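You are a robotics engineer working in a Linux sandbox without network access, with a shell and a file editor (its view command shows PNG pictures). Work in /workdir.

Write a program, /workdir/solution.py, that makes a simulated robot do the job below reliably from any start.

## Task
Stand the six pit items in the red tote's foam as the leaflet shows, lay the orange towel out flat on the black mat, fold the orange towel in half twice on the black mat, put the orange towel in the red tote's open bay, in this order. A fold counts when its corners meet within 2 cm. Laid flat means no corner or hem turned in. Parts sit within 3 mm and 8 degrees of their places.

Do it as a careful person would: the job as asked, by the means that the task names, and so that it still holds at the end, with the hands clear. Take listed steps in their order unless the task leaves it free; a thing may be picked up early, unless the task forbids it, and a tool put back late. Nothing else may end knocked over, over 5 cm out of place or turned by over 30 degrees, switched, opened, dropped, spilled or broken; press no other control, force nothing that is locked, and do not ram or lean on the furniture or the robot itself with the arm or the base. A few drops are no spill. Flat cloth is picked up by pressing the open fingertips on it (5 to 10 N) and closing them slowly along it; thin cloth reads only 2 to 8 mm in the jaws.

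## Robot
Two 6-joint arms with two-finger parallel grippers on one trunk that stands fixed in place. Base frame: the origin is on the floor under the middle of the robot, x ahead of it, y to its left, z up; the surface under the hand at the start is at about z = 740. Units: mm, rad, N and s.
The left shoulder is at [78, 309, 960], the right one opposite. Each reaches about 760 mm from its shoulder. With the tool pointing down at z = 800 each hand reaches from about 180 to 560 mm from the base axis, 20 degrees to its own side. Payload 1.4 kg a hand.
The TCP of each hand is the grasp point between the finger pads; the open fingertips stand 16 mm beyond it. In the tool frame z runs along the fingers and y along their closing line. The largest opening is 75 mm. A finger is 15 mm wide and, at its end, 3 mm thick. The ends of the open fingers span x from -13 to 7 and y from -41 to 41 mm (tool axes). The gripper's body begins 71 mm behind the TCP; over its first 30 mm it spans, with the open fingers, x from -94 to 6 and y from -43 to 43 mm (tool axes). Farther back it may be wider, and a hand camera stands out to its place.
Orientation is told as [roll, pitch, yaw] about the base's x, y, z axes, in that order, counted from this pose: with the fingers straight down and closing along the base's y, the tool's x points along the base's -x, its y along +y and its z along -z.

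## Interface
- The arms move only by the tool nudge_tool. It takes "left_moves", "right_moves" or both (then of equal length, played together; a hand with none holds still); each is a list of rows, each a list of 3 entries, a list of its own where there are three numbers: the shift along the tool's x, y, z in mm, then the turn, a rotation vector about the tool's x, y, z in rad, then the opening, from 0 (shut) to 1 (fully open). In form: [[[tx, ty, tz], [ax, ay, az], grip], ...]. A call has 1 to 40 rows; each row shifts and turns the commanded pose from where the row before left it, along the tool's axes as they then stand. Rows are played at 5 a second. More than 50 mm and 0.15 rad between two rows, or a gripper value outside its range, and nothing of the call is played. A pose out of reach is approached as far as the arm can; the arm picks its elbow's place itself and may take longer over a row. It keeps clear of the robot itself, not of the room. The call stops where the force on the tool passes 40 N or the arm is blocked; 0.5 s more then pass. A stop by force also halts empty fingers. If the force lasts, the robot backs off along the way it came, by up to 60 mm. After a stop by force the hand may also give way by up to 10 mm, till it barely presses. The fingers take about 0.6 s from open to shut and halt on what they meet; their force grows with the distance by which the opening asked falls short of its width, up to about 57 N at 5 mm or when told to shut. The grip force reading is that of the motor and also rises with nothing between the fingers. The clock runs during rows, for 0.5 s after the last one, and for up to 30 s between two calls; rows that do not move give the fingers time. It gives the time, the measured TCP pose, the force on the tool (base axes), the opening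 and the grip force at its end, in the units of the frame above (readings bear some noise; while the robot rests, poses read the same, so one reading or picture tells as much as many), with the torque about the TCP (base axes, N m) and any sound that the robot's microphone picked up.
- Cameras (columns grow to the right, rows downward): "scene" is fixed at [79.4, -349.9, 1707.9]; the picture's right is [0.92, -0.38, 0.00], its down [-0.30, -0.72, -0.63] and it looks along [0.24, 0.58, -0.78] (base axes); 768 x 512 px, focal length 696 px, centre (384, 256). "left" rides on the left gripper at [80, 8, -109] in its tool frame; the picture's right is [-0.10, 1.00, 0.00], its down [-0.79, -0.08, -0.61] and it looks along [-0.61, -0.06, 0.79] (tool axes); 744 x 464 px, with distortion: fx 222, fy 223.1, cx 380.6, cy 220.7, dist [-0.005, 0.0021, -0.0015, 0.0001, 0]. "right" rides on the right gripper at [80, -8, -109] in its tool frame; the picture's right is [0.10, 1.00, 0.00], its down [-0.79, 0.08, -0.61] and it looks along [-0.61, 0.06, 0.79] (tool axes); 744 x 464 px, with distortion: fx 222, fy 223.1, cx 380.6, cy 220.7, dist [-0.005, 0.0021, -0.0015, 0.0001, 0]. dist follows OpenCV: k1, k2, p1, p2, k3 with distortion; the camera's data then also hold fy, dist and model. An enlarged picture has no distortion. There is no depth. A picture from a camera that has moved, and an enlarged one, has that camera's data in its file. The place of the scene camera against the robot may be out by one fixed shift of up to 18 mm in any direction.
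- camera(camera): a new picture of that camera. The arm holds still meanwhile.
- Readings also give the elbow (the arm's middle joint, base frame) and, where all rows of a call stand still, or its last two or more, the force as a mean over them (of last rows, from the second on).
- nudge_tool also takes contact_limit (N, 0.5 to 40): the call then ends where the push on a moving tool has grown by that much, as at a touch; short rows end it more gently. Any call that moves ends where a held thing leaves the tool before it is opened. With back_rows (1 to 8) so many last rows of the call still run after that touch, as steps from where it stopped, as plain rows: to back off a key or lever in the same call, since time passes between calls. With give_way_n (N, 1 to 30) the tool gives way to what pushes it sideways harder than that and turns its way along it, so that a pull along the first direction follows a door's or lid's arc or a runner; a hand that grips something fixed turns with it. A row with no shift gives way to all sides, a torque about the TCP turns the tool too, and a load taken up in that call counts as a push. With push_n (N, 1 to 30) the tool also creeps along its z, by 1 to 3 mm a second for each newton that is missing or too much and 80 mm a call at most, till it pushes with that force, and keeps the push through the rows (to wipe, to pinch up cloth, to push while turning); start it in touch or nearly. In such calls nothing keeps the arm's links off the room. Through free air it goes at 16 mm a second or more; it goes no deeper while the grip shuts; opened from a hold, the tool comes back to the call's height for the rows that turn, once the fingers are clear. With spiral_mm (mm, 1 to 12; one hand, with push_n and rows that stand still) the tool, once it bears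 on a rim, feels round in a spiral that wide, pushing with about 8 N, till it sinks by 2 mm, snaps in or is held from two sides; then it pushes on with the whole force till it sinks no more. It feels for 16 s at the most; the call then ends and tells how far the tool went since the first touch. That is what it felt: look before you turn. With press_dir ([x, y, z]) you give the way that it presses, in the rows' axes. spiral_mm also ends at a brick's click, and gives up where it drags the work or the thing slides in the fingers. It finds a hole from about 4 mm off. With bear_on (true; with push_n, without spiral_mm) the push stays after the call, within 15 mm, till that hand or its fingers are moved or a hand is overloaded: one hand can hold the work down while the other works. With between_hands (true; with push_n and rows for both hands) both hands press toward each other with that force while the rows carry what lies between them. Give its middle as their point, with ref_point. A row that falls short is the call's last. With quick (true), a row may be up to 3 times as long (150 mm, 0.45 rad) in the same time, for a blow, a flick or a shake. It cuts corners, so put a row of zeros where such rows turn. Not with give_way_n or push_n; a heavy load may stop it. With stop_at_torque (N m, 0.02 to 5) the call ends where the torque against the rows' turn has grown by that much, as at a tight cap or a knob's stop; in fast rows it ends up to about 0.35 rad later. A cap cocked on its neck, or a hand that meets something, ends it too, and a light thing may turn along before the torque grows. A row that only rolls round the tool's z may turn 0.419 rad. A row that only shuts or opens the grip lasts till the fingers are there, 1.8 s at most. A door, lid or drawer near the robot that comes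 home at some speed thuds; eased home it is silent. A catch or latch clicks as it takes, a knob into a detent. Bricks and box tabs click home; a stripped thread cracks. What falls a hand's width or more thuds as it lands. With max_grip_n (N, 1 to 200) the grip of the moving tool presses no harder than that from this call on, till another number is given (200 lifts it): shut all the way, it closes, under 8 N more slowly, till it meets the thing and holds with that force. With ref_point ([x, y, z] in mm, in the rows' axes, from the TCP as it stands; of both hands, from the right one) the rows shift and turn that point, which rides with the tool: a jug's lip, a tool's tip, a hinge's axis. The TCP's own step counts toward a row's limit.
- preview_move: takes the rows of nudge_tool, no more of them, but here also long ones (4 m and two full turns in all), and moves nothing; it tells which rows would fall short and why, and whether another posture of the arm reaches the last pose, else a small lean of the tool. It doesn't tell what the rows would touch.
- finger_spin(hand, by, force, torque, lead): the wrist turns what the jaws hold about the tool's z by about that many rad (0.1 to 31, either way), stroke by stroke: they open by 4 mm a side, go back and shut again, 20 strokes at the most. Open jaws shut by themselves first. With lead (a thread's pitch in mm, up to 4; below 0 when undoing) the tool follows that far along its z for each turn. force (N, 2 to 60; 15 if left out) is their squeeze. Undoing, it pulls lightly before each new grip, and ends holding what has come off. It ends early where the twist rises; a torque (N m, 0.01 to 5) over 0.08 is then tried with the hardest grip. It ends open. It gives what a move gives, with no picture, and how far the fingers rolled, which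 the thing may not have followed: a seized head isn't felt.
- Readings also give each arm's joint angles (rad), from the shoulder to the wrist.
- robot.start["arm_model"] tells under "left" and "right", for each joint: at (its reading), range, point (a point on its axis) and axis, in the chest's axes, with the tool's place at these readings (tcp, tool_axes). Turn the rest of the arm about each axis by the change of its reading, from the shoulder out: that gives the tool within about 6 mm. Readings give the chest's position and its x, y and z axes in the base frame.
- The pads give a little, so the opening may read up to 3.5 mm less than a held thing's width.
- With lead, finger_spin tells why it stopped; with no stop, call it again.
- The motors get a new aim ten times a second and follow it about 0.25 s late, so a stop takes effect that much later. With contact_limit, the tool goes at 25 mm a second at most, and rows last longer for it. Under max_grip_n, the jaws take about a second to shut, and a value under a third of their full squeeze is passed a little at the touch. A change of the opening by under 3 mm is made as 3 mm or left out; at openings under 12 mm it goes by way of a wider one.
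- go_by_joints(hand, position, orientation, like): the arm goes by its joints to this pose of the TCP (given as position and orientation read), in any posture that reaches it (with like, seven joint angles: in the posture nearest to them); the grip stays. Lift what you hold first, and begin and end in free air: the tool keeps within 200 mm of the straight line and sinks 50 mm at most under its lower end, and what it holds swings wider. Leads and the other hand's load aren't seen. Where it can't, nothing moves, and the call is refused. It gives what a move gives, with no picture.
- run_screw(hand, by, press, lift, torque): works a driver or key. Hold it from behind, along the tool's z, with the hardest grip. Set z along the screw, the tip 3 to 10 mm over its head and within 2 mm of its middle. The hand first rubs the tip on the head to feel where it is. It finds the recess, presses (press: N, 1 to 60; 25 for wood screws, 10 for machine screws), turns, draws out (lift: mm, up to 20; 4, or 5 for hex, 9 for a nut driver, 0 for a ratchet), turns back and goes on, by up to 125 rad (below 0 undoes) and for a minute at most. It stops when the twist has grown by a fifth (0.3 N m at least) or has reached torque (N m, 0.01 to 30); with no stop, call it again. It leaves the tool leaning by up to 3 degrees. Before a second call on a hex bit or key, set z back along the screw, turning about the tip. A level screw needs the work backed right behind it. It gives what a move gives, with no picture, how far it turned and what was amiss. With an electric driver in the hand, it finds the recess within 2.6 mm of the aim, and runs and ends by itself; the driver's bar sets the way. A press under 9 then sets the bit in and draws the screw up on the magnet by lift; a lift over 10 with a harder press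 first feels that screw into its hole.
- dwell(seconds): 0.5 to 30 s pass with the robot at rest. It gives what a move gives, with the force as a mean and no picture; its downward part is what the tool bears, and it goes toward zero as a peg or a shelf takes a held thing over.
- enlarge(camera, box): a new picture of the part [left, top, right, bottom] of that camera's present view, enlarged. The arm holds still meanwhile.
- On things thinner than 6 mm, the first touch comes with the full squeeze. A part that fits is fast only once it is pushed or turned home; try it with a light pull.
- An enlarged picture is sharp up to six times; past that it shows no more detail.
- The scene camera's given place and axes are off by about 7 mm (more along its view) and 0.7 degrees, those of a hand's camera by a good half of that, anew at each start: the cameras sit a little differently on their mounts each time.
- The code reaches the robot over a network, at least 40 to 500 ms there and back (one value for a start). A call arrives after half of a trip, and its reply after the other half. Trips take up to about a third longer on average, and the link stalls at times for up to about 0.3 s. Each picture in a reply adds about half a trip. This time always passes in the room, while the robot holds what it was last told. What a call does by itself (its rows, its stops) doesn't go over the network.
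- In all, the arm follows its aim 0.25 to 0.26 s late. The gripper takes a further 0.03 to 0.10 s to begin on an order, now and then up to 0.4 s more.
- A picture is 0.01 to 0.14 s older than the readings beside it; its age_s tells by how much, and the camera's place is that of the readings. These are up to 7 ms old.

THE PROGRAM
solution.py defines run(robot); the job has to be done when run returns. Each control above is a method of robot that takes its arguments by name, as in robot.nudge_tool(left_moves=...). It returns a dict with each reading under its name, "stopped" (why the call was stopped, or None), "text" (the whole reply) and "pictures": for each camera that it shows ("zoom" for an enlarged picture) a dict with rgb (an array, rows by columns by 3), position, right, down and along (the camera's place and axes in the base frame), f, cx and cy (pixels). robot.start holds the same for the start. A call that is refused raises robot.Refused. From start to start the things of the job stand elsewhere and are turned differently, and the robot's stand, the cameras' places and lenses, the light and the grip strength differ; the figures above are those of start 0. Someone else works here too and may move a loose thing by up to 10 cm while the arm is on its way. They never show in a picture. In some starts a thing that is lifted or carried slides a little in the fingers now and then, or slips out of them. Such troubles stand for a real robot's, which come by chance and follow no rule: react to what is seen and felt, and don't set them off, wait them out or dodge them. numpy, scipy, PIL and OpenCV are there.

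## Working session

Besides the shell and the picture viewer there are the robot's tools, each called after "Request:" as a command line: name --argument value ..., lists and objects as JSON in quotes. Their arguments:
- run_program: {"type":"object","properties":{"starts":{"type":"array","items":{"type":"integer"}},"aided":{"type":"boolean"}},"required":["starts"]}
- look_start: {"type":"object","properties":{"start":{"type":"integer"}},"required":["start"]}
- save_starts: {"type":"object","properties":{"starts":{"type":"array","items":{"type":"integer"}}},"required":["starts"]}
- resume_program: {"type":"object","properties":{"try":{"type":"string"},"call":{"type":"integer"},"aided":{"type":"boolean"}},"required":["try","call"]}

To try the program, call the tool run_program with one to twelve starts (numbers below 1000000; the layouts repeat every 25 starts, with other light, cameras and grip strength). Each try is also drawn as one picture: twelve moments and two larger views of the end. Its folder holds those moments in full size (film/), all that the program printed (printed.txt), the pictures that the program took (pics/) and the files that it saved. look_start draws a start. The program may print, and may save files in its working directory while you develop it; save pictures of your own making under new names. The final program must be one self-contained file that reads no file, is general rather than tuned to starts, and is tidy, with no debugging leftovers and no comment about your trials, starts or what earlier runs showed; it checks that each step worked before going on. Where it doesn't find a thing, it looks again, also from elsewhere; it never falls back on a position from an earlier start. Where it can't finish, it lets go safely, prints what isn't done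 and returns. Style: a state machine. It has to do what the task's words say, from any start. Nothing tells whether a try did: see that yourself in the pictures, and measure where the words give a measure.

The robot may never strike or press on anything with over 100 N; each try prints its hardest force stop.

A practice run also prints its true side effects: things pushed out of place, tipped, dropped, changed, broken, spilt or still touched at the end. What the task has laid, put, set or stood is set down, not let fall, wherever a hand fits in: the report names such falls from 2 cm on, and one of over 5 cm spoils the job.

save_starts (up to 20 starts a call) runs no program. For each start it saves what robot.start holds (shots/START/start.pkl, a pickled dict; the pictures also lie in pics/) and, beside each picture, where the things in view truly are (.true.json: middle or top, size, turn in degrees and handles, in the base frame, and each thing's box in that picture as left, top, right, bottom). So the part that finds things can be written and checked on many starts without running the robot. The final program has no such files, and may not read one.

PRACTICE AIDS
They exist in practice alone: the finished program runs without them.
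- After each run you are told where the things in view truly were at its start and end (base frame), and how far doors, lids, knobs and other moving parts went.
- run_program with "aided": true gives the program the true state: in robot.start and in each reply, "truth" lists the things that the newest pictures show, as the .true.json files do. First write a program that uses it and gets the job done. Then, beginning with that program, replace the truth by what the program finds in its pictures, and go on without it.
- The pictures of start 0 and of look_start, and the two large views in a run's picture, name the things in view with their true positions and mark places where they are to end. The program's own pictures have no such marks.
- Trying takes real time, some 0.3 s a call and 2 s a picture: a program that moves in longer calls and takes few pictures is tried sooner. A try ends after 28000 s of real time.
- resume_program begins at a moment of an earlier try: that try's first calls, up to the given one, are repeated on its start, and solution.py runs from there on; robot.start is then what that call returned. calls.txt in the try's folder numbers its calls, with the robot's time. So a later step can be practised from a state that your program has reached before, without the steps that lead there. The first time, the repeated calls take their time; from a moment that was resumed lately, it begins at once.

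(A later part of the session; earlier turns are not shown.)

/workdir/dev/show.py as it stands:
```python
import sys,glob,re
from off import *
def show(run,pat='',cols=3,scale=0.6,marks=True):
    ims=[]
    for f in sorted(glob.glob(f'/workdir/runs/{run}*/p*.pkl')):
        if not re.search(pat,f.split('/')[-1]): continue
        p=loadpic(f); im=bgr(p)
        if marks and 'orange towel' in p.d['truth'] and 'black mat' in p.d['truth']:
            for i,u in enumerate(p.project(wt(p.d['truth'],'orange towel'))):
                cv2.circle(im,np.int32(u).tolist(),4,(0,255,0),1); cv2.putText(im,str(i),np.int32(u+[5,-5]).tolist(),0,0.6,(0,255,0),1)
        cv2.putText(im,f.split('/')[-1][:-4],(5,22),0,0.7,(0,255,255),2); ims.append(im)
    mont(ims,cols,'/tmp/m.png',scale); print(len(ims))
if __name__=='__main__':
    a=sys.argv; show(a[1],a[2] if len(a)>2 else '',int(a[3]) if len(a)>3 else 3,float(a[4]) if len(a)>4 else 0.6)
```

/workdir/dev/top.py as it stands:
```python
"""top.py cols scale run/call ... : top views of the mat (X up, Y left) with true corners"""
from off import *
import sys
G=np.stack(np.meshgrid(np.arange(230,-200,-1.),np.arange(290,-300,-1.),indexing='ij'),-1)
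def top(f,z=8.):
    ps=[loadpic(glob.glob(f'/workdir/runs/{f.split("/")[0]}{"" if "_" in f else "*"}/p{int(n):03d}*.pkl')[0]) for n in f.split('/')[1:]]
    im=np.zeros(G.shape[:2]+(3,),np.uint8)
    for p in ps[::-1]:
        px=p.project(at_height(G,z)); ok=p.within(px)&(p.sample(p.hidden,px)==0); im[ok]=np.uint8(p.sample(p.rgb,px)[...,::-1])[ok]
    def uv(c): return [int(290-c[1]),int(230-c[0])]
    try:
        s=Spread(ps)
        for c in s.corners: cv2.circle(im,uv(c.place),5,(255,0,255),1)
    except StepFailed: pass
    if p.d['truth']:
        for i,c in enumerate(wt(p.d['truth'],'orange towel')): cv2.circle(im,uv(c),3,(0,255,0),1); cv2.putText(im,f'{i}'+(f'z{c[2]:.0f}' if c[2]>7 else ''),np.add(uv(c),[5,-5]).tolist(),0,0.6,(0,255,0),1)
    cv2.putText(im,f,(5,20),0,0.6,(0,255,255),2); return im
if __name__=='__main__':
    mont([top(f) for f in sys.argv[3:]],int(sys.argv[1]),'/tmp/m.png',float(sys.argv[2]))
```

```bash
cd /workdir; cat src/30_rig.py
```

```text
# ---------------------------------------------------------------- moving and looking

NEVER = 1e3
NO_LAYER = 0.8


@dataclass
class Block:
    """An upright obstacle: the pose of its foot, its radius or half sides, and its height."""
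    frame: np.ndarray
    half: tuple
    height: float
    hollow: bool = False

    @property
    def top(self):
        return self.frame[2, 3] + self.height

    def across(self, points):
        """Level distance from the obstacle's side."""
        local = (points - self.frame[:3, 3]) @ self.frame[:3, :2]
        if len(self.half) == 1:
            return length(local) - self.half[0]
        across = corner_distance(abs(local[..., 0]) - self.half[0], abs(local[..., 1]) - self.half[1])
        return abs(across + 1.5) - 1.5 if self.hollow else across

    def corners(self, spacing=10):
        foot = outline(self.half, spacing)[0]
        return carry(self.frame, np.vstack([at_height(foot, 0.0), at_height(foot, self.height)]))


@dataclass
class Heap:
    """An upright obstacle over a convex outline that runs anticlockwise."""
    foot: np.ndarray
    top: float

    def across(self, points):
        outward = unit(np.roll(self.foot, -1, 0) - self.foot)[:, ::-1] * [1, -1]
        return (points[..., :2] @ outward.T - np.sum(self.foot * outward, 1)).max(-1)

    def corners(self):
        return np.vstack([at_height(self.foot, 0.0), at_height(self.foot, self.top / 2)])


def corner_distance(a, b):
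    """Signed distance from a right-angled corner, given those from its two sides."""
    return np.hypot(np.maximum(a, 0), np.maximum(b, 0)) + np.minimum(np.maximum(a, b), 0)


def room_distance(points):
    """Distance to what stands round the mat: sill, window, leaflet, and the next table's things."""
    x, y, z = np.moveaxis(points, -1, 0)
    sill = np.maximum(320 - y, z - 140)
    window = 385 - y
    leaflet = np.maximum(np.maximum(0.9 * (172 + 0.45 * z - x), y - 40), z - 270)
    next_table = np.maximum(y + 565, z - 80)
    return np.minimum(np.minimum(sill, window), np.minimum(leaflet, next_table))


def between(a, b, speed, turn_speed=0.12):
    """Poses on the straight way from a to b, one for each row."""
    twist = twist_between(a, b)
    count = int(np.ceil(max(length(twist[3:]) / speed, length(twist[:3]) / turn_speed, 1)))
    return [twisted(a, twist * (i + 1) / count) for i in range(count)]


class Rig:
    """The robot, moved and read in the world frame."""

    def __init__(self, robot):
        self.robot = robot
        self.readings = dict(robot.start)
        self.aim = {hand: self.read(hand) for hand in HANDS}
        self.opening = {hand: min(self.width(hand), FULL_OPENING) for hand in HANDS}
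        self.calibration = None
        self.blocks = {}
        self.filled = set()
        self.load = dict.fromkeys(HANDS)
        self.pressed = set()
        self.lenses = {}

    def call(self, control, **arguments):
        try:
            reply = getattr(self.robot, control)(**arguments)
        except self.robot.Refused as refusal:
            raise StepFailed(f"{control} was refused: {refusal}") from refusal
        self.readings.update(reply)
        return reply

    def read(self, hand):
        turn = Rotation.from_euler("xyz", self.readings[hand + "_orientation"]).as_matrix()
        return pose(self.readings[hand + "_position"], turn @ TOOL_DOWN)

    def joints(self, hand):
        return np.delete(self.readings[hand + "_joint angles"], 2)

    def width(self, hand):
        return self.readings[hand + "_gripper_width"]

    def tool(self, hand):
        return self.calibration.true_pose(hand, self.read(hand), self.joints(hand))

    def root(self, hand):
        return carry(self.calibration.base, arm_root(hand)[None])[0]

    def solve(self, hand, tools):
        return solve_joints(hand, inverse(self.calibration.base) @ tools)

    def hand_points(self, hand, opening=None):
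        """Tool-frame points and radii of the hand as it is, with its load, or of the bare hand at an opening."""
        points, radii = hand_balls(self.width(hand) if opening is None else opening)
        if self.load[hand] is None or opening is not None:
            return points, radii
        return np.vstack([points, self.load[hand]]), np.r_[radii, np.zeros(len(self.load[hand]))]

    def body(self, hand, q, opening=None):
        """World points and radii of the whole arm and of what it holds."""
        arm, arm_radii = arm_balls(hand, q)
        points, radii = self.hand_points(hand, opening)
        points = np.concatenate([carry(link_frames(hand, q)[6], points), arm], -2)
        return carry(self.calibration.base, points), np.r_[radii, arm_radii]

    def bulk(self, hand, q):
        """A few large balls round the arm, for keeping the two arms apart."""
        arm, radii = arm_balls(hand, q)
        balls = np.vstack([HAND_BALLS, [(-5, 0, -5, 25), (-25, 35, -55, 40), (-25, -35, -55, 40), (-60, 0, -85, 55)]])
        points = np.concatenate([carry(link_frames(hand, q)[6], balls[:, :3]), arm], -2)
        return carry(self.calibration.base, points), np.r_[balls[:, 3], radii]

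    def arms_apart(self, hand, q, other_q):
        (a, a_radii), (b, b_radii) = self.bulk(hand, q), self.bulk(OTHER[hand], other_q)
        return (length(a[..., :, None, :] - b[..., None, :, :]) - a_radii[:, None] - b_radii).min((-1, -2))

    def crowding(self, hand, q):
        """What it costs to come near the other arm while that holds something and cannot make way."""
        return 0.1 * np.maximum(60 - self.arms_apart(hand, q, self.joints(OTHER[hand])), 0) * self.holds(OTHER[hand])

    def obstacles(self):
        base, tote = self.calibration.base, self.calibration.tote
        return {"trunk": Block(base @ pose([45, 0, 790]), (132, 442), 67),
                "mast": Block(base @ pose([-30, 0, 850]), (60,), 1000),
                "rim": Block(tote, tuple(TOTE_HALF), RIM_TOP, hollow=True),
                "foam": Block(tote @ flat_pose(*FOAM_MIDDLE, 0), tuple(FOAM_HALF), FOAM_TOP), **self.blocks}

    def distance(self, points, spare=()):
        """Distance from points to the nearest obstacle that is not spared."""
        nearest = room_distance(points)
        if "table" not in spare:
            nearest = np.minimum(nearest, points[..., 2])
        for name, block in self.obstacles().items():
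            if name not in spare:
                nearest = np.minimum(nearest, corner_distance(block.across(points), points[..., 2] - block.top))
        return nearest

    def pose_costs(self, hand, tools, opening, spare=()):
        """How awkward each tool pose is for working on the table; NEVER or more where it cannot be taken."""
        costs = np.full(tools.shape[:-2], NEVER)
        lean = np.arccos(np.clip(-tools[..., 2, 2], -1, 1))
        index = np.nonzero(lean < 1.0)
        q, margin = self.solve(hand, tools[index])
        margin = np.minimum(margin, self.solve(hand, shifted(tools[index], 50 * UP))[1] + 0.1)
        index, q, margin = tuple(axis[margin > 0.05] for axis in index), q[margin > 0.05], margin[margin > 0.05]
        points, radii = self.body(hand, q, opening)
        floor = (self.distance(points, (*spare, *self.blocks)) - radii).min(-1)
        room = (self.distance(points, (*spare, "table", "foam", "rim", "towel")) - radii).min(-1)
        costs[index] = (lean[index] ** 2 + 6 * np.maximum(0.25 - margin, 0) + 0.1 * abs(q[:, 5])
                        + 0.02 * np.maximum(7 - room, 0) ** 2 + NEVER * ((floor < 0) | (room < -5)))
        if "towel" in self.blocks and "towel" not in spare:
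            costs[index] += 0.03 * np.maximum(-(self.distance(points, spare) - radii).min(-1), 0)
        return costs

    def clearance(self, hand, q, spare=(), opening=None):
        points, radii = self.body(hand, q, opening)
        return (self.distance(points, spare) - radii).min(-1)

    def play(self, aims, openings=None, **options):
        """Plays base-frame aims row by row; tells why the robot stopped, or None."""
        count = max(len(way) for way in aims.values())
        for first in range(0, count, 40):
            moves, reached = {}, dict(self.aim)
            for hand, way in aims.items():
                rows = moves[hand + "_moves"] = []
                widths = np.broadcast_to((openings or {}).get(hand, self.opening[hand]), count)
                for i in range(first, min(first + 40, count)):
                    goal = way[min(i, len(way) - 1)]
                    step = inverse(reached[hand]) @ goal
                    reached[hand], self.opening[hand] = goal, float(np.clip(widths[i], 0, FULL_OPENING))
                    rows.append([step[:3, 3].tolist(), to_rotvec(step[:3, :3]).tolist(),
                                 self.opening[hand] / FULL_OPENING])
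            reply = self.call("nudge_tool", **moves, **options)
            for hand in aims:
                self.aim[hand] = reached[hand]
                if reply["stopped"] or f"{hand} hand out of reach" in reply["text"] or "push_n" in options:
                    self.aim[hand] = self.read(hand)
                    self.pressed.add(hand)
            if reply["stopped"]:
                return reply["stopped"]
        return None

    def hang_free(self, hand):
        """Once a hand that pressed on something or strayed is in free air again, its aim is where it is."""
        behind = twist_between(self.aim[hand], self.read(hand))
        if hand in self.pressed or length(behind[3:]) > 28 or length(behind[:3]) > 0.1:
            self.aim[hand] = self.read(hand)
            self.pressed.discard(hand)

    def move(self, hand, goal, speed=30, opening=None, **options):
        """Takes one hand straight to a world pose, at so many mm a row."""
        way = between(self.aim[hand], self.calibration.reading_for(hand, goal), speed)
        return self.play({hand: way}, None if opening is None else {hand: opening}, **options)

    def shift(self, hand, by, speed=20, **options):
        """Shifts the hand's aim by a world vector."""
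        goal = shifted(self.aim[hand], np.asarray(by) @ self.calibration.base[:3, :3])
        return self.play({hand: between(self.aim[hand], goal, speed)}, **options)

    def lower(self, hand, goal, limit=12):
        """Takes a hand down to a world pose, keeping its present lag; tells whether it met something. The joints'
        friction may stop it too, so it goes on more gently for as long as it gets ahead."""
        left = np.inf
        for force in (limit, limit / 2, limit / 2):
            miss = twist_between(self.read(hand), self.calibration.reading_for(hand, goal))
            if length(miss[3:]) > left - 4:
                break
            left = length(miss[3:])
            if not self.play({hand: between(self.aim[hand], twisted(self.aim[hand], miss), 5)}, contact_limit=force):
                return False
        return True

    def lift(self, hand, by, speed=12):
        """Raises a hand until it truly has risen, however deep its aim lay."""
        top = self.tool(hand)[2, 3] + by
        for _ in range(5):
            self.shift(hand, (top - self.tool(hand)[2, 3]) * UP, speed)
            if self.tool(hand)[2, 3] > top - by / 3:
                break
        self.hang_free(hand)

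    def settle(self, hand, goal, within=0.6, tries=5):
        """Works the soft, sticky joints up to a nearby pose."""
        for _ in range(tries):
            miss = twist_between(self.read(hand), self.calibration.reading_for(hand, goal))
            if length(miss[3:] * [1, 1, 0.6]) < within and length(miss[:3]) < 0.02:
                return
            aim = twisted(self.aim[hand], miss * np.repeat([0.5, 0.9], 3))
            self.play({hand: between(self.aim[hand], aim, 10) + [aim]})

    def grip(self, hand, opening, rows=1, **options):
        widths = np.linspace(min(self.width(hand), FULL_OPENING), opening, rows + 1)[1:]
        return self.play({hand: [self.aim[hand]] * rows}, {hand: widths}, **options)

    def holds(self, hand):
        return self.load[hand] is not None and self.width(hand) > NO_LAYER

    def let_go(self, hand):
        """Sets down what the hand holds, opens the fingers a little and, if the hand is low, raises it."""
        if self.holds(hand):
            self.shift(hand, -self.tool(hand)[2, 3] * UP, speed=5, contact_limit=7)
        self.load[hand] = None
        if self.opening[hand] < 1:
            self.grip(hand, self.width(hand) + 16, rows=2)
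        height = self.tool(hand)[2, 3]
        if height < 95:
            self.lift(hand, 115 - height, speed=20)

    def route(self, hand, goal_q, spare=()):
        """Postures on a clear way through the joints' space."""
        start, other_q = self.joints(hand), self.joints(OTHER[hand])
        share = np.linspace(0, 1, 25)[:, None]
        straight = start + share * (goal_q - start)
        rng = np.random.default_rng(0)

        def room(q):
            return np.min([self.clearance(hand, q, spare), self.arms_apart(hand, q, other_q),
                           shoulder_gap(hand, link_frames(hand, q)[6])], 0)

        ends = room(np.array([start, goal_q]))
        need = np.minimum(25, np.minimum(ends[0] - 1 + 120 * share[:, 0], ends[1] - 1 + 120 * share[::-1, 0]))
        bow, shape = np.zeros((2, 6)), np.sin(np.pi * share * [1, 2])
        for size, count in ((0, 1), (0.2, 60), (0.3, 80), (0.3, 80), (0.2, 80)):
            bows = bow + size * rng.normal(size=(count, 2, 6)) * [[1], [0.4]] * [0.5, 1, 1, 1, 0.5, 0.3]
            bows[0] = bow
            ways = np.clip(straight + shape @ bows, np.minimum(JOINT_LOW + 0.02, straight),
                           np.maximum(JOINT_HIGH - 0.02, straight))
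            lack = np.maximum(need - room(ways), 0)
            best = np.argmin(lack.sum(1) + 3 * length(bows.reshape(count, -1)))
            bow = bows[best]
            if lack[best].max() < 1:
                return ways[best]
        if (room(ways[best]) < np.minimum(need, 8)).any():
            raise StepFailed(f"the {hand} arm has no clear way")
        return ways[best]

    def travel(self, hand, goal, opening=None, spare=(), speed=45):
        """Takes one hand through free air to a world pose."""
        self.hang_free(hand)
        goal_q, margin = solve_joints(hand, self.calibration.reading_for(hand, goal))
        if margin < -0.25:
            raise StepFailed(f"the {hand} arm does not reach")
        way = self.route(hand, np.clip(goal_q, JOINT_LOW + 0.01, JOINT_HIGH - 0.01), spare)
        self.pass_through({hand: link_frames(hand, way[1:])[6]}, speed, opening)

    def glide(self, hand, goal, gap=15, speed=15):
        """Carries a load level and low, round or over what is in the way, so that it cannot fall far."""
        self.hang_free(hand)
        start, share = self.tool(hand), np.linspace(0, 1, 40)[:, None]
        turn = goal[:3, :3] @ start[:3, :3].T
        yaw = np.arctan2(turn[1, 0] - turn[0, 1], turn[0, 0] + turn[1, 1])
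        tilts = from_rotvec(share * to_rotvec(turn_about(2, -yaw) @ turn)) @ start[:3, :3]
        turns = turn_about(2, share.T * [[yaw], [yaw - np.copysign(2 * np.pi, yaw)]]) @ tilts
        bows = np.random.default_rng(0).normal(size=(60, 2, 2)) * np.linspace(0, 90, 60)[:, None, None] * [[1], [0.5]]
        places = start[:3, 3] + share * (goal - start)[:3, 3] + at_height(np.sin(np.pi * share * [1, 2]) @ bows, 0.0)
        tools = pose(places[:, None], turns).reshape(-1, len(share), 4, 4)
        points, radii = self.hand_points(hand)
        points = carry(tools, points)
        ground = np.zeros(points.shape[:-1])
        for block in self.obstacles().values():
            ground = np.maximum(ground, block.top * (block.across(points) < radii + 10))
        lift = maximum_filter1d(np.maximum(ground + radii + gap - points[..., 2], 0).max(-1), 3)
        tools[..., 2, 3] += lift
        q, margin = self.solve(hand, tools)
        room = np.minimum((room_distance(points + lift[..., None, None] * UP) - radii).min(-1),
                          self.arms_apart(hand, q, self.joints(OTHER[hand])))
        bad = (margin < 0.02) | (room < min(gap, room[:, [0, -1]].min() - 1))
        cost = np.sum(length(np.diff(tools[..., :3, 3], axis=1)) * (20 + lift[:, 1:]), 1) + 1e7 * bad.any(1)
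        if cost.min() >= 1e7:
            return self.travel(hand, shifted(goal, 25 * UP), speed=speed)
        self.pass_through({hand: [self.calibration.reading_for(hand, tool) for tool in tools[cost.argmin()]]}, speed)

    def pass_through(self, marks, speed, opening=None, slack=35):
        """Plays equally long chains of base-frame aims, one for each hand, at an even pace."""
        marks = {hand: [self.aim[hand], *way] for hand, way in marks.items()}
        steps = {hand: np.array([twist_between(a, b) for a, b in zip(way, way[1:])]) for hand, way in marks.items()}
        quick = bool(speed >= 50)
        pace = np.max([np.maximum(length(way[:, 3:]) / speed, length(way[:, :3]) / (0.4 if quick else 0.135))
                       for way in steps.values()], 0)
        time = np.r_[0, np.cumsum(pace + 1e-6)]
        rows = np.interp(np.linspace(0, time[-1], int(np.ceil(time[-1])) + 1)[1:-1], time, np.arange(len(time)))
        aims = {hand: [twisted(way[int(row)], steps[hand][int(row)] * (row % 1)) for row in rows] + way[-1:] * 2
                for hand, way in marks.items()}
        stopped = self.play(aims, None if opening is None else dict.fromkeys(marks, opening), quick=quick)
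        for hand, way in marks.items():
            if stopped or length(self.read(hand)[:3, 3] - way[-1][:3, 3]) > slack:
                raise StepFailed(f"the {hand} arm fell short ({stopped or 'out of reach'})")

    def rest_pose(self, hand):
        """A raised pose near the arm's own shoulder that is clear of the room and of the work."""
        swings = np.radians(np.arange(-50, 80, 10))
        q = np.tile([0, -0.55, 2.15, 1.2, np.pi / 2, 0], (len(swings), 1))
        q[:, 0] = -swings
        merit = np.minimum(self.clearance(hand, q), 50) - 10 * abs(swings - 0.45)
        return self.calibration.base @ link_frames(hand, q[merit.argmax()])[6]

    def rest(self, hand):
        goal = self.rest_pose(hand)
        if length(goal[:3, 3] - self.tool(hand)[:3, 3]) > 60:
            self.travel(hand, goal)

    def calibrate(self, pictures):
        """Starts the calibration from pictures of the present moment; tells whether they show the station."""
        mat = find_mat(pictures)
        if mat is None:
            return False

        def agreement(order):
            self.calibration = Calibration(mat, pictures[0].stated[:3, 2])
            for picture in order:
                if picture.camera != "scene":
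                    self.calibration.see_fingers(picture, self.width(picture.camera))
                self.register(picture)
            return sum(picture.merit for picture in order)

        merit = agreement(max((pictures[i:] + pictures[:i] for i in range(len(pictures))), key=agreement))
        self.calibration.settled = True
        return merit > 60

    def register(self, picture):
        """Finds the picture's true pose, with the robot's own parts masked out."""
        hand = picture.camera
        picture.hidden[:] = 0
        arm = () if hand == "scene" else (self.read(hand), self.joints(hand))
        picture.frame, _ = self.calibration.camera_frame(picture, *(arm or (None, None)))
        for other in HANDS:
            tool = self.tool(other)
            parts = [finger_points(self.width(other), side) for side in (1, -1)] + [BODY_CORNERS]
            if other == hand:
                parts = [piece for finger in parts[:2] for piece in (finger[:24], finger[18:])] + parts[2:]
                parts.append(np.array(list(itertools.product((-14, -44), (-32, 32), (-100, -175))), float))
            else:
                picture.hide_balls(*self.body(other, self.joints(other)))
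            for points in parts:
                if other == hand or picture.depth(carry(tool, points)).min() > 30:
                    picture.hide_hull(carry(tool, points), 1.0 if other == hand else 6)
        trunk = self.obstacles()["trunk"].corners(spacing=20)
        if (picture.depth(trunk) > 20).any():
            picture.hide_hull(trunk[picture.depth(trunk) > 20], 0)
        by_robot = picture.hidden.copy()
        loads = [carry(self.tool(other), load) for other, load in self.load.items() if load is not None]
        for points in loads + [block.corners() for name, block in self.blocks.items() if name != "towel"]:
            if len(points) and picture.depth(points).min() > 20:
                picture.hide_hull(points, 2)
        picture.covered = cv2.dilate(picture.hidden, np.ones((9, 9)))
        picture.orange = towel_pixels(picture)
        picture.hidden[cv2.dilate(cv2.erode(picture.orange, np.ones((5, 5))), np.ones((9, 9))) > 0.5] = 255
        self.calibration.see_station(picture, *arm, filled=self.filled)
        picture.hidden = by_robot
        add_bleached(picture)
        return picture

    def snapshot(self, camera):
        self.lenses[camera] = self.call("camera", camera=camera)["pictures"][camera]
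        return Picture(self.lenses[camera], camera)

    def look(self, camera, around=None, margin=15):
        """A registered picture; enlarged round the given world points, if any."""
        if around is None or camera == "scene":
            lens = self.register(self.snapshot(camera))
            if around is None:
                return lens
        else:
            lens = Picture(self.lenses[camera], camera)
            lens.frame, _ = self.calibration.camera_frame(lens, self.read(camera), self.joints(camera))
        pixels = np.clip(lens.project(around), 0, lens.size)
        low, high = pixels.min(0) - margin, pixels.max(0) + margin
        size = lens.size * np.clip(((high - low) / lens.size).max(), 1 / 5.5, 0.97)
        corner = np.clip((low + high - size) / 2, 0, lens.size - size)
        reply = self.call("enlarge", camera=camera, box=np.r_[corner, corner + size].astype(int).tolist())
        return self.register(Picture(reply["pictures"]["zoom"], camera))

    def viewpoint(self, hand, target, distance, steep=1.0, gaze=0.3):
        """A clear tool pose whose camera sees the target, ahead of the fingertips, from high above."""
        azimuth, lean, roll, far, ahead = (grid.ravel() for grid in np.meshgrid(
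            heading(target - self.root(hand)) + np.radians([-30, -15, 0, 15, 30]), np.radians(np.arange(-18, 80, 8)),
            [0.0], distance * np.array([0.85, 1, 1.2, 1.5]), np.radians([12, 18, 24, 30])))
        turn = tool_turn(azimuth, lean, roll)
        sight = np.column_stack([-np.sin(ahead), 0 * ahead, np.cos(ahead)]) * far[:, None]
        tools = pose(target - np.einsum("nij,nj->ni", turn, sight + camera_mount(hand)[:3, 3]), turn)
        q, margin = self.solve(hand, tools)
        cost = (steep * abs(lean + ahead) + abs(np.log(far / distance)) + 1.5 * abs(ahead - gaze)
                + 0.2 * abs(q[:, 5]) + 20 * np.maximum(0.1 - margin, 0)
                + 0.1 * np.maximum(35 - self.clearance(hand, q), 0) + self.crowding(hand, q))
        return tools[cost.argmin()]

    def nearest_hand(self, place):
        return min(HANDS, key=lambda hand: length(self.root(hand) - place))

    def lookouts(self):
        """Hands and the places that they look at in a search, nearest to where a hand is first."""
        targets = at_height(np.array([(0, -110), (-10, -390), (0, 130), (-130, -230), (130, -230)]), 0.0)
        pairs = [(hand, target) for hand in HANDS for target in targets if length(self.root(hand) - target) < 800]
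        return sorted(pairs, key=lambda pair: length(self.tool(pair[0])[:3, 3] - pair[1]))

    def make_way(self, hand, goal):
        """Rests the other arm if it is free and near this hand's way to the goal."""
        way = np.linspace(self.joints(hand), self.solve(hand, goal)[0], 8)
        if not self.holds(OTHER[hand]) and self.arms_apart(hand, way, self.joints(OTHER[hand])).min() < 70:
            self.rest(OTHER[hand])

    def go(self, hand, goal, **options):
        self.make_way(hand, goal)
        self.travel(hand, goal, **options)
```

```bash
cd /workdir/dev; sed -n '/STATE pick clear.*call 155/,/STATE release clear/p' ../runs/075_start65/log.txt | grep "fix \|STATE\|camera" | cut -c1-140 | head -40; cat ../src/20_picture.py | sed -n '95,178p'; python3 show.py 075_start65 'p(153|165|166|202)' 2 0.7
```

```text
STATE pick clear wheel tube (array([ 119., -201.,   24.]), -54.0, 0) call 155 real 355
STATE carry_over clear wheel tube (array([ 115., -197.,   47.]), -54.0, 2) call 162 real 366
  [165] camera camera=left t=None real=2.2  
     fix left 4 0.06 d [-0.3 -0.4  0. ] [ 1.4 -0.5  1.2] sd [0.8 0.8 0.9] tote [ -10.07 -390.42    0.  ]
  [166] enlarge camera=left box=[263, 113, 497, 258] t=None real=2.0  ['3.17 times; it has an f, cx and cy of its own']
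     fix left 3 0.07 d [-0.  -0.2  0.1] [ 1.2  0.1 -0.1] sd [0.6 0.9 1.1] tote [ -10.07 -390.42    0.  ]
STATE insert clear wheel tube (array([-127., -395.,   59.]), -98.0, 1) call 166 real 385
  [172] camera camera=left t=None real=2.5  
     fix left 4 0.06 d [-0.2 -0.4  0.1] [ 2.  -0.3  0.6] sd [0.7 0.7 1. ] tote [ -10.07 -390.42    0.  ]
  [173] enlarge camera=left box=[263, 112, 497, 258] t=None real=1.8  ['3.17 times; it has an f, cx and cy of its own']
     fix left 3 0.08 d [-0.2 -0.1 -0. ] [ 0.1 -0.5  0.4] sd [0.7 0.8 1. ] tote [ -10.07 -390.42    0.  ]
  [187] camera camera=left t=None real=1.9  
     fix left 66 0.80 d [ 0.2 -0.2  0.1] [0.3 0.6 0. ] sd [1.1 0.9 0.7] tote [ -37.83 -455.4    -0.11]
  [188] enlarge camera=left box=[263, 112, 497, 258] t=None real=1.8  ['3.17 times; it has an f, cx and cy of its own']
     fix left 40 0.83 d [0. 0. 0.] [0.  0.  0.1] sd [1.1 0.9 0.6] tote [ -37.94 -455.39   -0.11]
STATE recover clear wheel tube (array([-137., -408.,   82.]), -99.0, 1) call 199 real 471
STATE put_aside clear wheel tube (array([-137., -408.,   82.]), -99.0, 1) call 199 real 471
STATE carry_over clear wheel tube (array([-138., -408.,  102.]), -99.0, 1) call 200 real 473
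  [202] camera camera=left t=None real=1.9  
     fix left 79 0.90 d [ 0.3  0.2 -0.3] [-0.6  0.5 -0.5] sd [0.4 0.6 0.6] tote [ -36.69 -455.57   -0.11]
  [203] enlarge camera=left box=[263, 112, 497, 258] t=None real=2.2  ['3.17 times; it has an f, cx and cy of its own']
     fix left 24 0.92 d [ 0. -0.  0.] [0.  0.1 0. ] sd [0.4 0.5 0.6] tote [ -36.69 -455.57   -0.11]
STATE set_down clear wheel tube (array([-111., -198.,   56.]), -84.0, 3) call 203 real 485
STATE release clear wheel tube (array([-104., -200.,   24.]), -83.0, 0) call 206 real 490
    normals = unit(project(points + tangents) - pixels)[:, ::-1] * [1, -1]
    scale = np.sum((project(points + outward) - pixels) * normals, 1)
    return normals * np.where(scale < 0, -1, 1)[:, None], abs(scale)


@dataclass
class Edges:
    """Sample points of a model's edges in one picture."""
    project: object     # change of the parameters -> pixels
    normals: np.ndarray
    respond: object     # pixels, normals, steps -> edge strength at each step
    noise: object       # pixels


@dataclass
class Fit:
    change: np.ndarray
    cov: np.ndarray
    matched: int = 0
    share: float = 0.0


def search_edges(strength, steps, slope, start, cov):
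    """The parameters whose edges best meet the measured strengths, by annealed sampling."""
    rng = np.random.default_rng(0)
    root = np.linalg.cholesky(cov)
    gain = slope @ root
    merit = np.maximum(strength, 0) / (np.maximum(strength, 0) + 20)
    rows = np.arange(len(slope))
    pool = rng.normal(size=(2500, len(cov)))
    slack = steps[-1] / 6
    while True:
        width = max(slack * 2, 1)
        blurred = gaussian_filter1d(maximum_filter1d(merit, int(width) | 1, axis=1), width / 2, axis=1)
        columns = np.clip(np.rint((pool @ gain.T - slope @ start - steps[0]) * 2), 0, len(steps) - 1)
        score = blurred[rows, columns.astype(int)].mean(1) - 0.002 * np.sum(pool ** 2, 1)
        best = pool[np.argsort(-score)[:25]]
        if slack < 1:
            return root @ best[0]
        spread = np.linalg.inv(gain.T @ gain / len(gain) * len(cov) / slack ** 2 + 4 * np.eye(len(cov)))
        jitter = rng.normal(size=(1000, len(cov))) @ np.linalg.cholesky(spread).T
        pool = np.vstack([best, np.repeat(best, 40, 0) + jitter])
        slack *= 0.72


def nearest_peaks(strength, steps, expected, window):
    """Sub-pixel offset of the best edge near each expected offset, and whether there is one."""
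    before, middle, after = strength[:, :-2], strength[:, 1:-1], strength[:, 2:]
    apart = (steps[1:-1] - expected[:, None]) / window[:, None]
    merit = np.where((middle >= before) & (middle > after) & (middle > 7), middle * (1 - apart ** 2), 0)
    pick = np.arange(len(merit)), merit.argmax(1)
    bend = np.minimum(before[pick] - 2 * middle[pick] + after[pick], -1e-6)
    fine = np.clip(0.25 * (before[pick] - after[pick]) / bend, -0.5, 0.5)
    return steps[1:-1][pick[1]] + fine, merit[pick] > 0


def fit_edges(edges_at, cov):
    """Robust fit of a model's edges, under a zero-mean prior on the change of its parameters."""
    change, probe = np.zeros(len(cov)), np.sqrt(np.diag(cov)) * 0.01
    prior = np.linalg.inv(cov)
    for stage in range(3):
        sets = [edges for edges in edges_at(change) if len(edges.normals)]
        if sum(len(edges.normals) for edges in sets) < 12:
            return Fit(np.zeros(len(cov)), cov)
        pixels = [edges.project(change) for edges in sets]
        slope = np.vstack([np.column_stack([np.sum((edges.project(change + d) - at) * edges.normals, 1)
                                            for d in np.diag(probe)]) for edges, at in zip(sets, pixels)]) / probe
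        noise = np.concatenate([np.broadcast_to(edges.noise, len(edges.normals)) for edges in sets])
        doubt = np.percentile(np.sqrt(np.sum(slope @ cov * slope, 1)), 80) if stage == 0 else 0
        reach = int(min(3 * doubt + 5 * np.median(noise), 110))
        steps = np.arange(-reach - 8, reach + 8.1, 0.5)
        strength = np.vstack([edges.respond(at, edges.normals, steps) for edges, at in zip(sets, pixels)])
        strength, steps, start = strength[:, 16:-16], steps[16:-16], change
        if stage == 0:
            change = search_edges(strength, steps, slope, start, cov)
        for window in (4, 3, 3) if stage < 2 else (3, 2, 2):
            found, valid = nearest_peaks(strength, steps, slope @ (change - start), window * noise)
            for _ in range(3):
                miss = (found - slope @ (change - start)) / noise
                weight = valid / noise ** 2 / (1 + (miss / (0.25 * window)) ** 2)
                information = prior + slope.T * weight @ slope
                change = np.linalg.solve(information, slope.T * weight @ (found + slope @ start))
    matched = valid & (abs(miss) < 0.8)
    return Fit(change, np.linalg.inv(information), int(matched.sum()), float(matched.mean()))
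3
```

View /tmp/m.png

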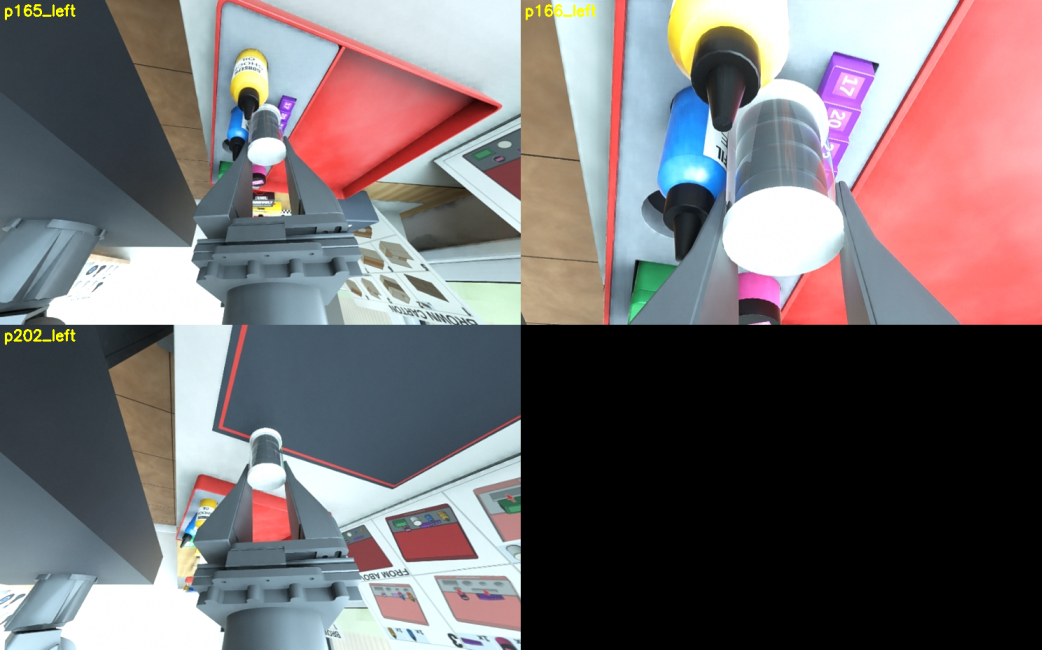

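```bash
cd /workdir/dev; grep -B7 "^Setback.*fell short" ../runs/075_start50/log.txt | grep -v "fix \|camera\|TOWEL" | cut -c1-330 | sed 's/, /,/g'; python3 seq.py 6 0.45 075_start50:0-18
```

```text
  [89] nudge_tool lx12 p[283.3,366.2,787.0] F[-0.5,-1.0,0.5] w38.7 g0.0 contact_limit=12 t=161.5 real=1.6  
  [90] nudge_tool lx2 p[281.9,365.9,784.9] F[0.4,0.8,2.1] w38.7 g0.0  t=162.9 real=1.0  
  [91] nudge_tool lx3 p[282.0,366.6,784.3] F[-0.7,0.2,1.5] w20.7 g0.0 max_grip_n=35 t=164.7 real=1.1  
  [92] nudge_tool lx1 p[281.8,366.7,784.2] F[0.1,-0.3,0.3] w19.5 g32.3  t=166.0 real=0.9  
  [93] nudge_tool lx3 p[277.2,365.2,804.6] F[0.8,-0.2,-2.3] w19.5 g32.9  t=167.5 real=1.2  
STATE carry_over blue cleaner bottle (array([-108., -46.,  56.]),-3.0,1) call 93 real 273
  [94] nudge_tool lx25 p[214.5,304.5,815.9] F[2.6,1.0,-0.7] w19.5 g32.4 quick=False t=170.9 real=3.1  ["left hand out of reach,approached as far as the arm can: row 8 (row 8: the arm would meet the robot's body; short by 13.0 mm and 0.035 rad)"]
Setback: the left arm fell short (out of reach).
--
  [95] nudge_tool lx2 p[214.4,304.5,815.9] F[1.8,0.7,-0.2] w19.5 g32.9  t=172.0 real=1.1  ["left hand out of reach,approached as far as the arm can: row 1 (row 1: the arm would meet the robot's body; short by 10.0 mm and 0.0 rad)"]
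  [96] nudge_tool lx2 p[214.4,304.5,815.9] F[1.1,0.9,-0.9] w19.5 g32.8  t=173.1 real=0.9  ["left hand out of reach,approached as far as the arm can: row 1 (row 1: the arm would meet the robot's body; short by 10.0 mm and 0.0 rad)"]
  [97] nudge_tool lx2 p[214.3,304.5,815.9] F[1.5,0.4,0.0] w19.5 g32.8  t=174.2 real=0.8  ["left hand out of reach,approached as far as the arm can: row 1 (row 1: the arm would meet the robot's body; short by 10.0 mm and 0.0 rad)"]
  [98] nudge_tool lx2 p[214.3,304.5,815.9] F[1.7,0.8,-1.3] w19.5 g32.7  t=175.3 real=0.8  ["left hand out of reach,approached as far as the arm can: row 1 (row 1: the arm would meet the robot's body; short by 10.0 mm and 0.0 rad)"]
  [99] nudge_tool lx2 p[214.2,304.5,815.9] F[2.3,0.8,-1.2] w19.5 g32.7  t=176.4 real=0.9  ["left hand out of reach,approached as far as the arm can: row 1 (row 1: the arm would meet the robot's body; short by 10.0 mm and 0.0 rad)"]
STATE carry_over blue cleaner bottle (array([-173.,-106.,  67.]),-26.0,0) call 99 real 282
  [100] nudge_tool lx28 p[214.2,304.5,815.9] F[2.8,0.2,-0.9] w19.5 g32.7 quick=False t=178.3 real=2.7  ["left hand out of reach,approached as far as the arm can: row 1 (row 1: the arm would meet the robot's body; short by 15.0 mm and 0.0 rad)"]
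Setback: the left arm fell short (out of reach).
--
  [298] nudge_tool rx15 p[532.4,163.4,1227.2] F[-1.8,-2.1,0.7] w4.2 g56.6 quick=False t=538.4 real=18.5  
  [299] dwell seconds=1.0 t=540.3 real=6.6  
  [300] nudge_tool rx6 p[316.0,331.1,967.0] F[-2.6,-5.2,-0.5] w4.2 g57.3 quick=True t=542.5 real=6.7  
  [301] nudge_tool rx12 p[208.6,415.9,813.8] F[-1.1,-5.8,1.7] w4.2 g57.0 quick=False t=545.7 real=9.4  ["right hand out of reach,approached as far as the arm can: row 11 (row 11: the arm would meet the robot's body; short by 17.0 mm and 0.035 rad)"]
  LAY r [ 169. -235.  470.] [-179.   17.   25.] at [-164.   10.   42.]
  [302] nudge_tool rx6 p[203.6,417.5,814.5] F[-0.9,0.7,-0.1] w24.4 g0.1  t=547.5 real=4.7  ["right hand out of reach,approached as far as the arm can: row 2 (row 2: the arm would meet the robot's body; short by 5.0 mm and 0.0 rad)"]
  [303] nudge_tool rx5 p[201.4,418.1,815.7] F[-1.0,-5.0,1.1] w48.4 g0.0 quick=False t=549.1 real=2.5  ["right hand out of reach,approached as far as the arm can: row 1 (row 1: the arm would meet the robot's body; short by 23.0 mm and 0.052 rad)"]
Setback: the right arm fell short (out of reach).
--
  [429] nudge_tool lx2 p[339.5,574.6,1163.2] F[-1.9,-5.4,-3.4] w3.6 g56.9 rx2 p[322.7,228.9,1172.9] F[2.8,10.0,3.6] w4.9 g56.8 quick=False t=817.9 real=4.8  
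  SPAN 348.51
STATE draw_out   call 430 real 1550
  [431] nudge_tool lx8 p[258.6,549.6,1110.0] F[2.5,1.2,3.8] w3.6 g57.2 rx8 p[239.8,223.4,1127.4] F[-0.5,-7.1,-5.1] w4.9 g56.6 quick=False t=821.5 real=8.4  ['right hand out of reach,approached as far as the arm can: row 4 (row 4: the arm would meet the other arm; short by 9.0 mm and 0.017 rad)']
Setback: the right arm fell short (out of reach).
--
STATE draw_out   call 554 real 2116
  [555] nudge_tool lx8 p[236.8,515.6,1071.9] F[2.3,0.2,2.5] w3.9 g56.8 rx8 p[219.7,229.8,1102.3] F[1.0,6.5,1.5] w3.9 g56.7 quick=False t=1086.4 real=6.7  ['right hand out of reach,approached as far as the arm can: row 5 (row 5: the arm would meet the other arm; short by 7.0 mm and 0.017 rad)']
  steered l [-180.  103.  275.] [-149.  113.  316.] bend 12 w3.9 r [-180. -193.  275.] [-149. -177.  338.] bend 16 w3.9
  [556] dwell seconds=1.0 t=1088.3 real=3.5  
  [557] nudge_tool lx4 p[265.6,516.8,1043.8] F[-0.8,-0.4,-0.5] w3.9 g57.1 rx4 p[219.9,230.1,1101.2] F[0.2,-0.4,-0.4] w3.9 g57.2 quick=True t=1089.5 real=2.4  ['right hand out of reach,approached as far as the arm can: row 1 (row 1: the arm would meet the other arm; short by 89.0 mm and 0.244 rad)']
Setback: the left arm fell short (out of reach).
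--
  steered l [-42. 105. 410.] [-45.  76. 409.] bend 57 w3.8 r [ -38. -105.  410.] [-45. -95. 404.] bend 75 w3.6
  SPAN 170.18
STATE draw_out   call 659 real 2486
  [660] nudge_tool lx13 p[290.6,552.1,1176.1] F[-2.9,-1.2,-5.0] w3.6 g8.3 rx13 p[199.6,412.6,1189.9] F[-0.2,-0.6,0.2] w3.6 g57.1 quick=False t=1312.9 real=7.0  ['right hand out of reach,approached as far as the arm can: row 9 (row 9: the arm would meet the other arm; short by 18.0 mm and 0.105 rad)']
Setback: the right arm fell short (out of reach).
```

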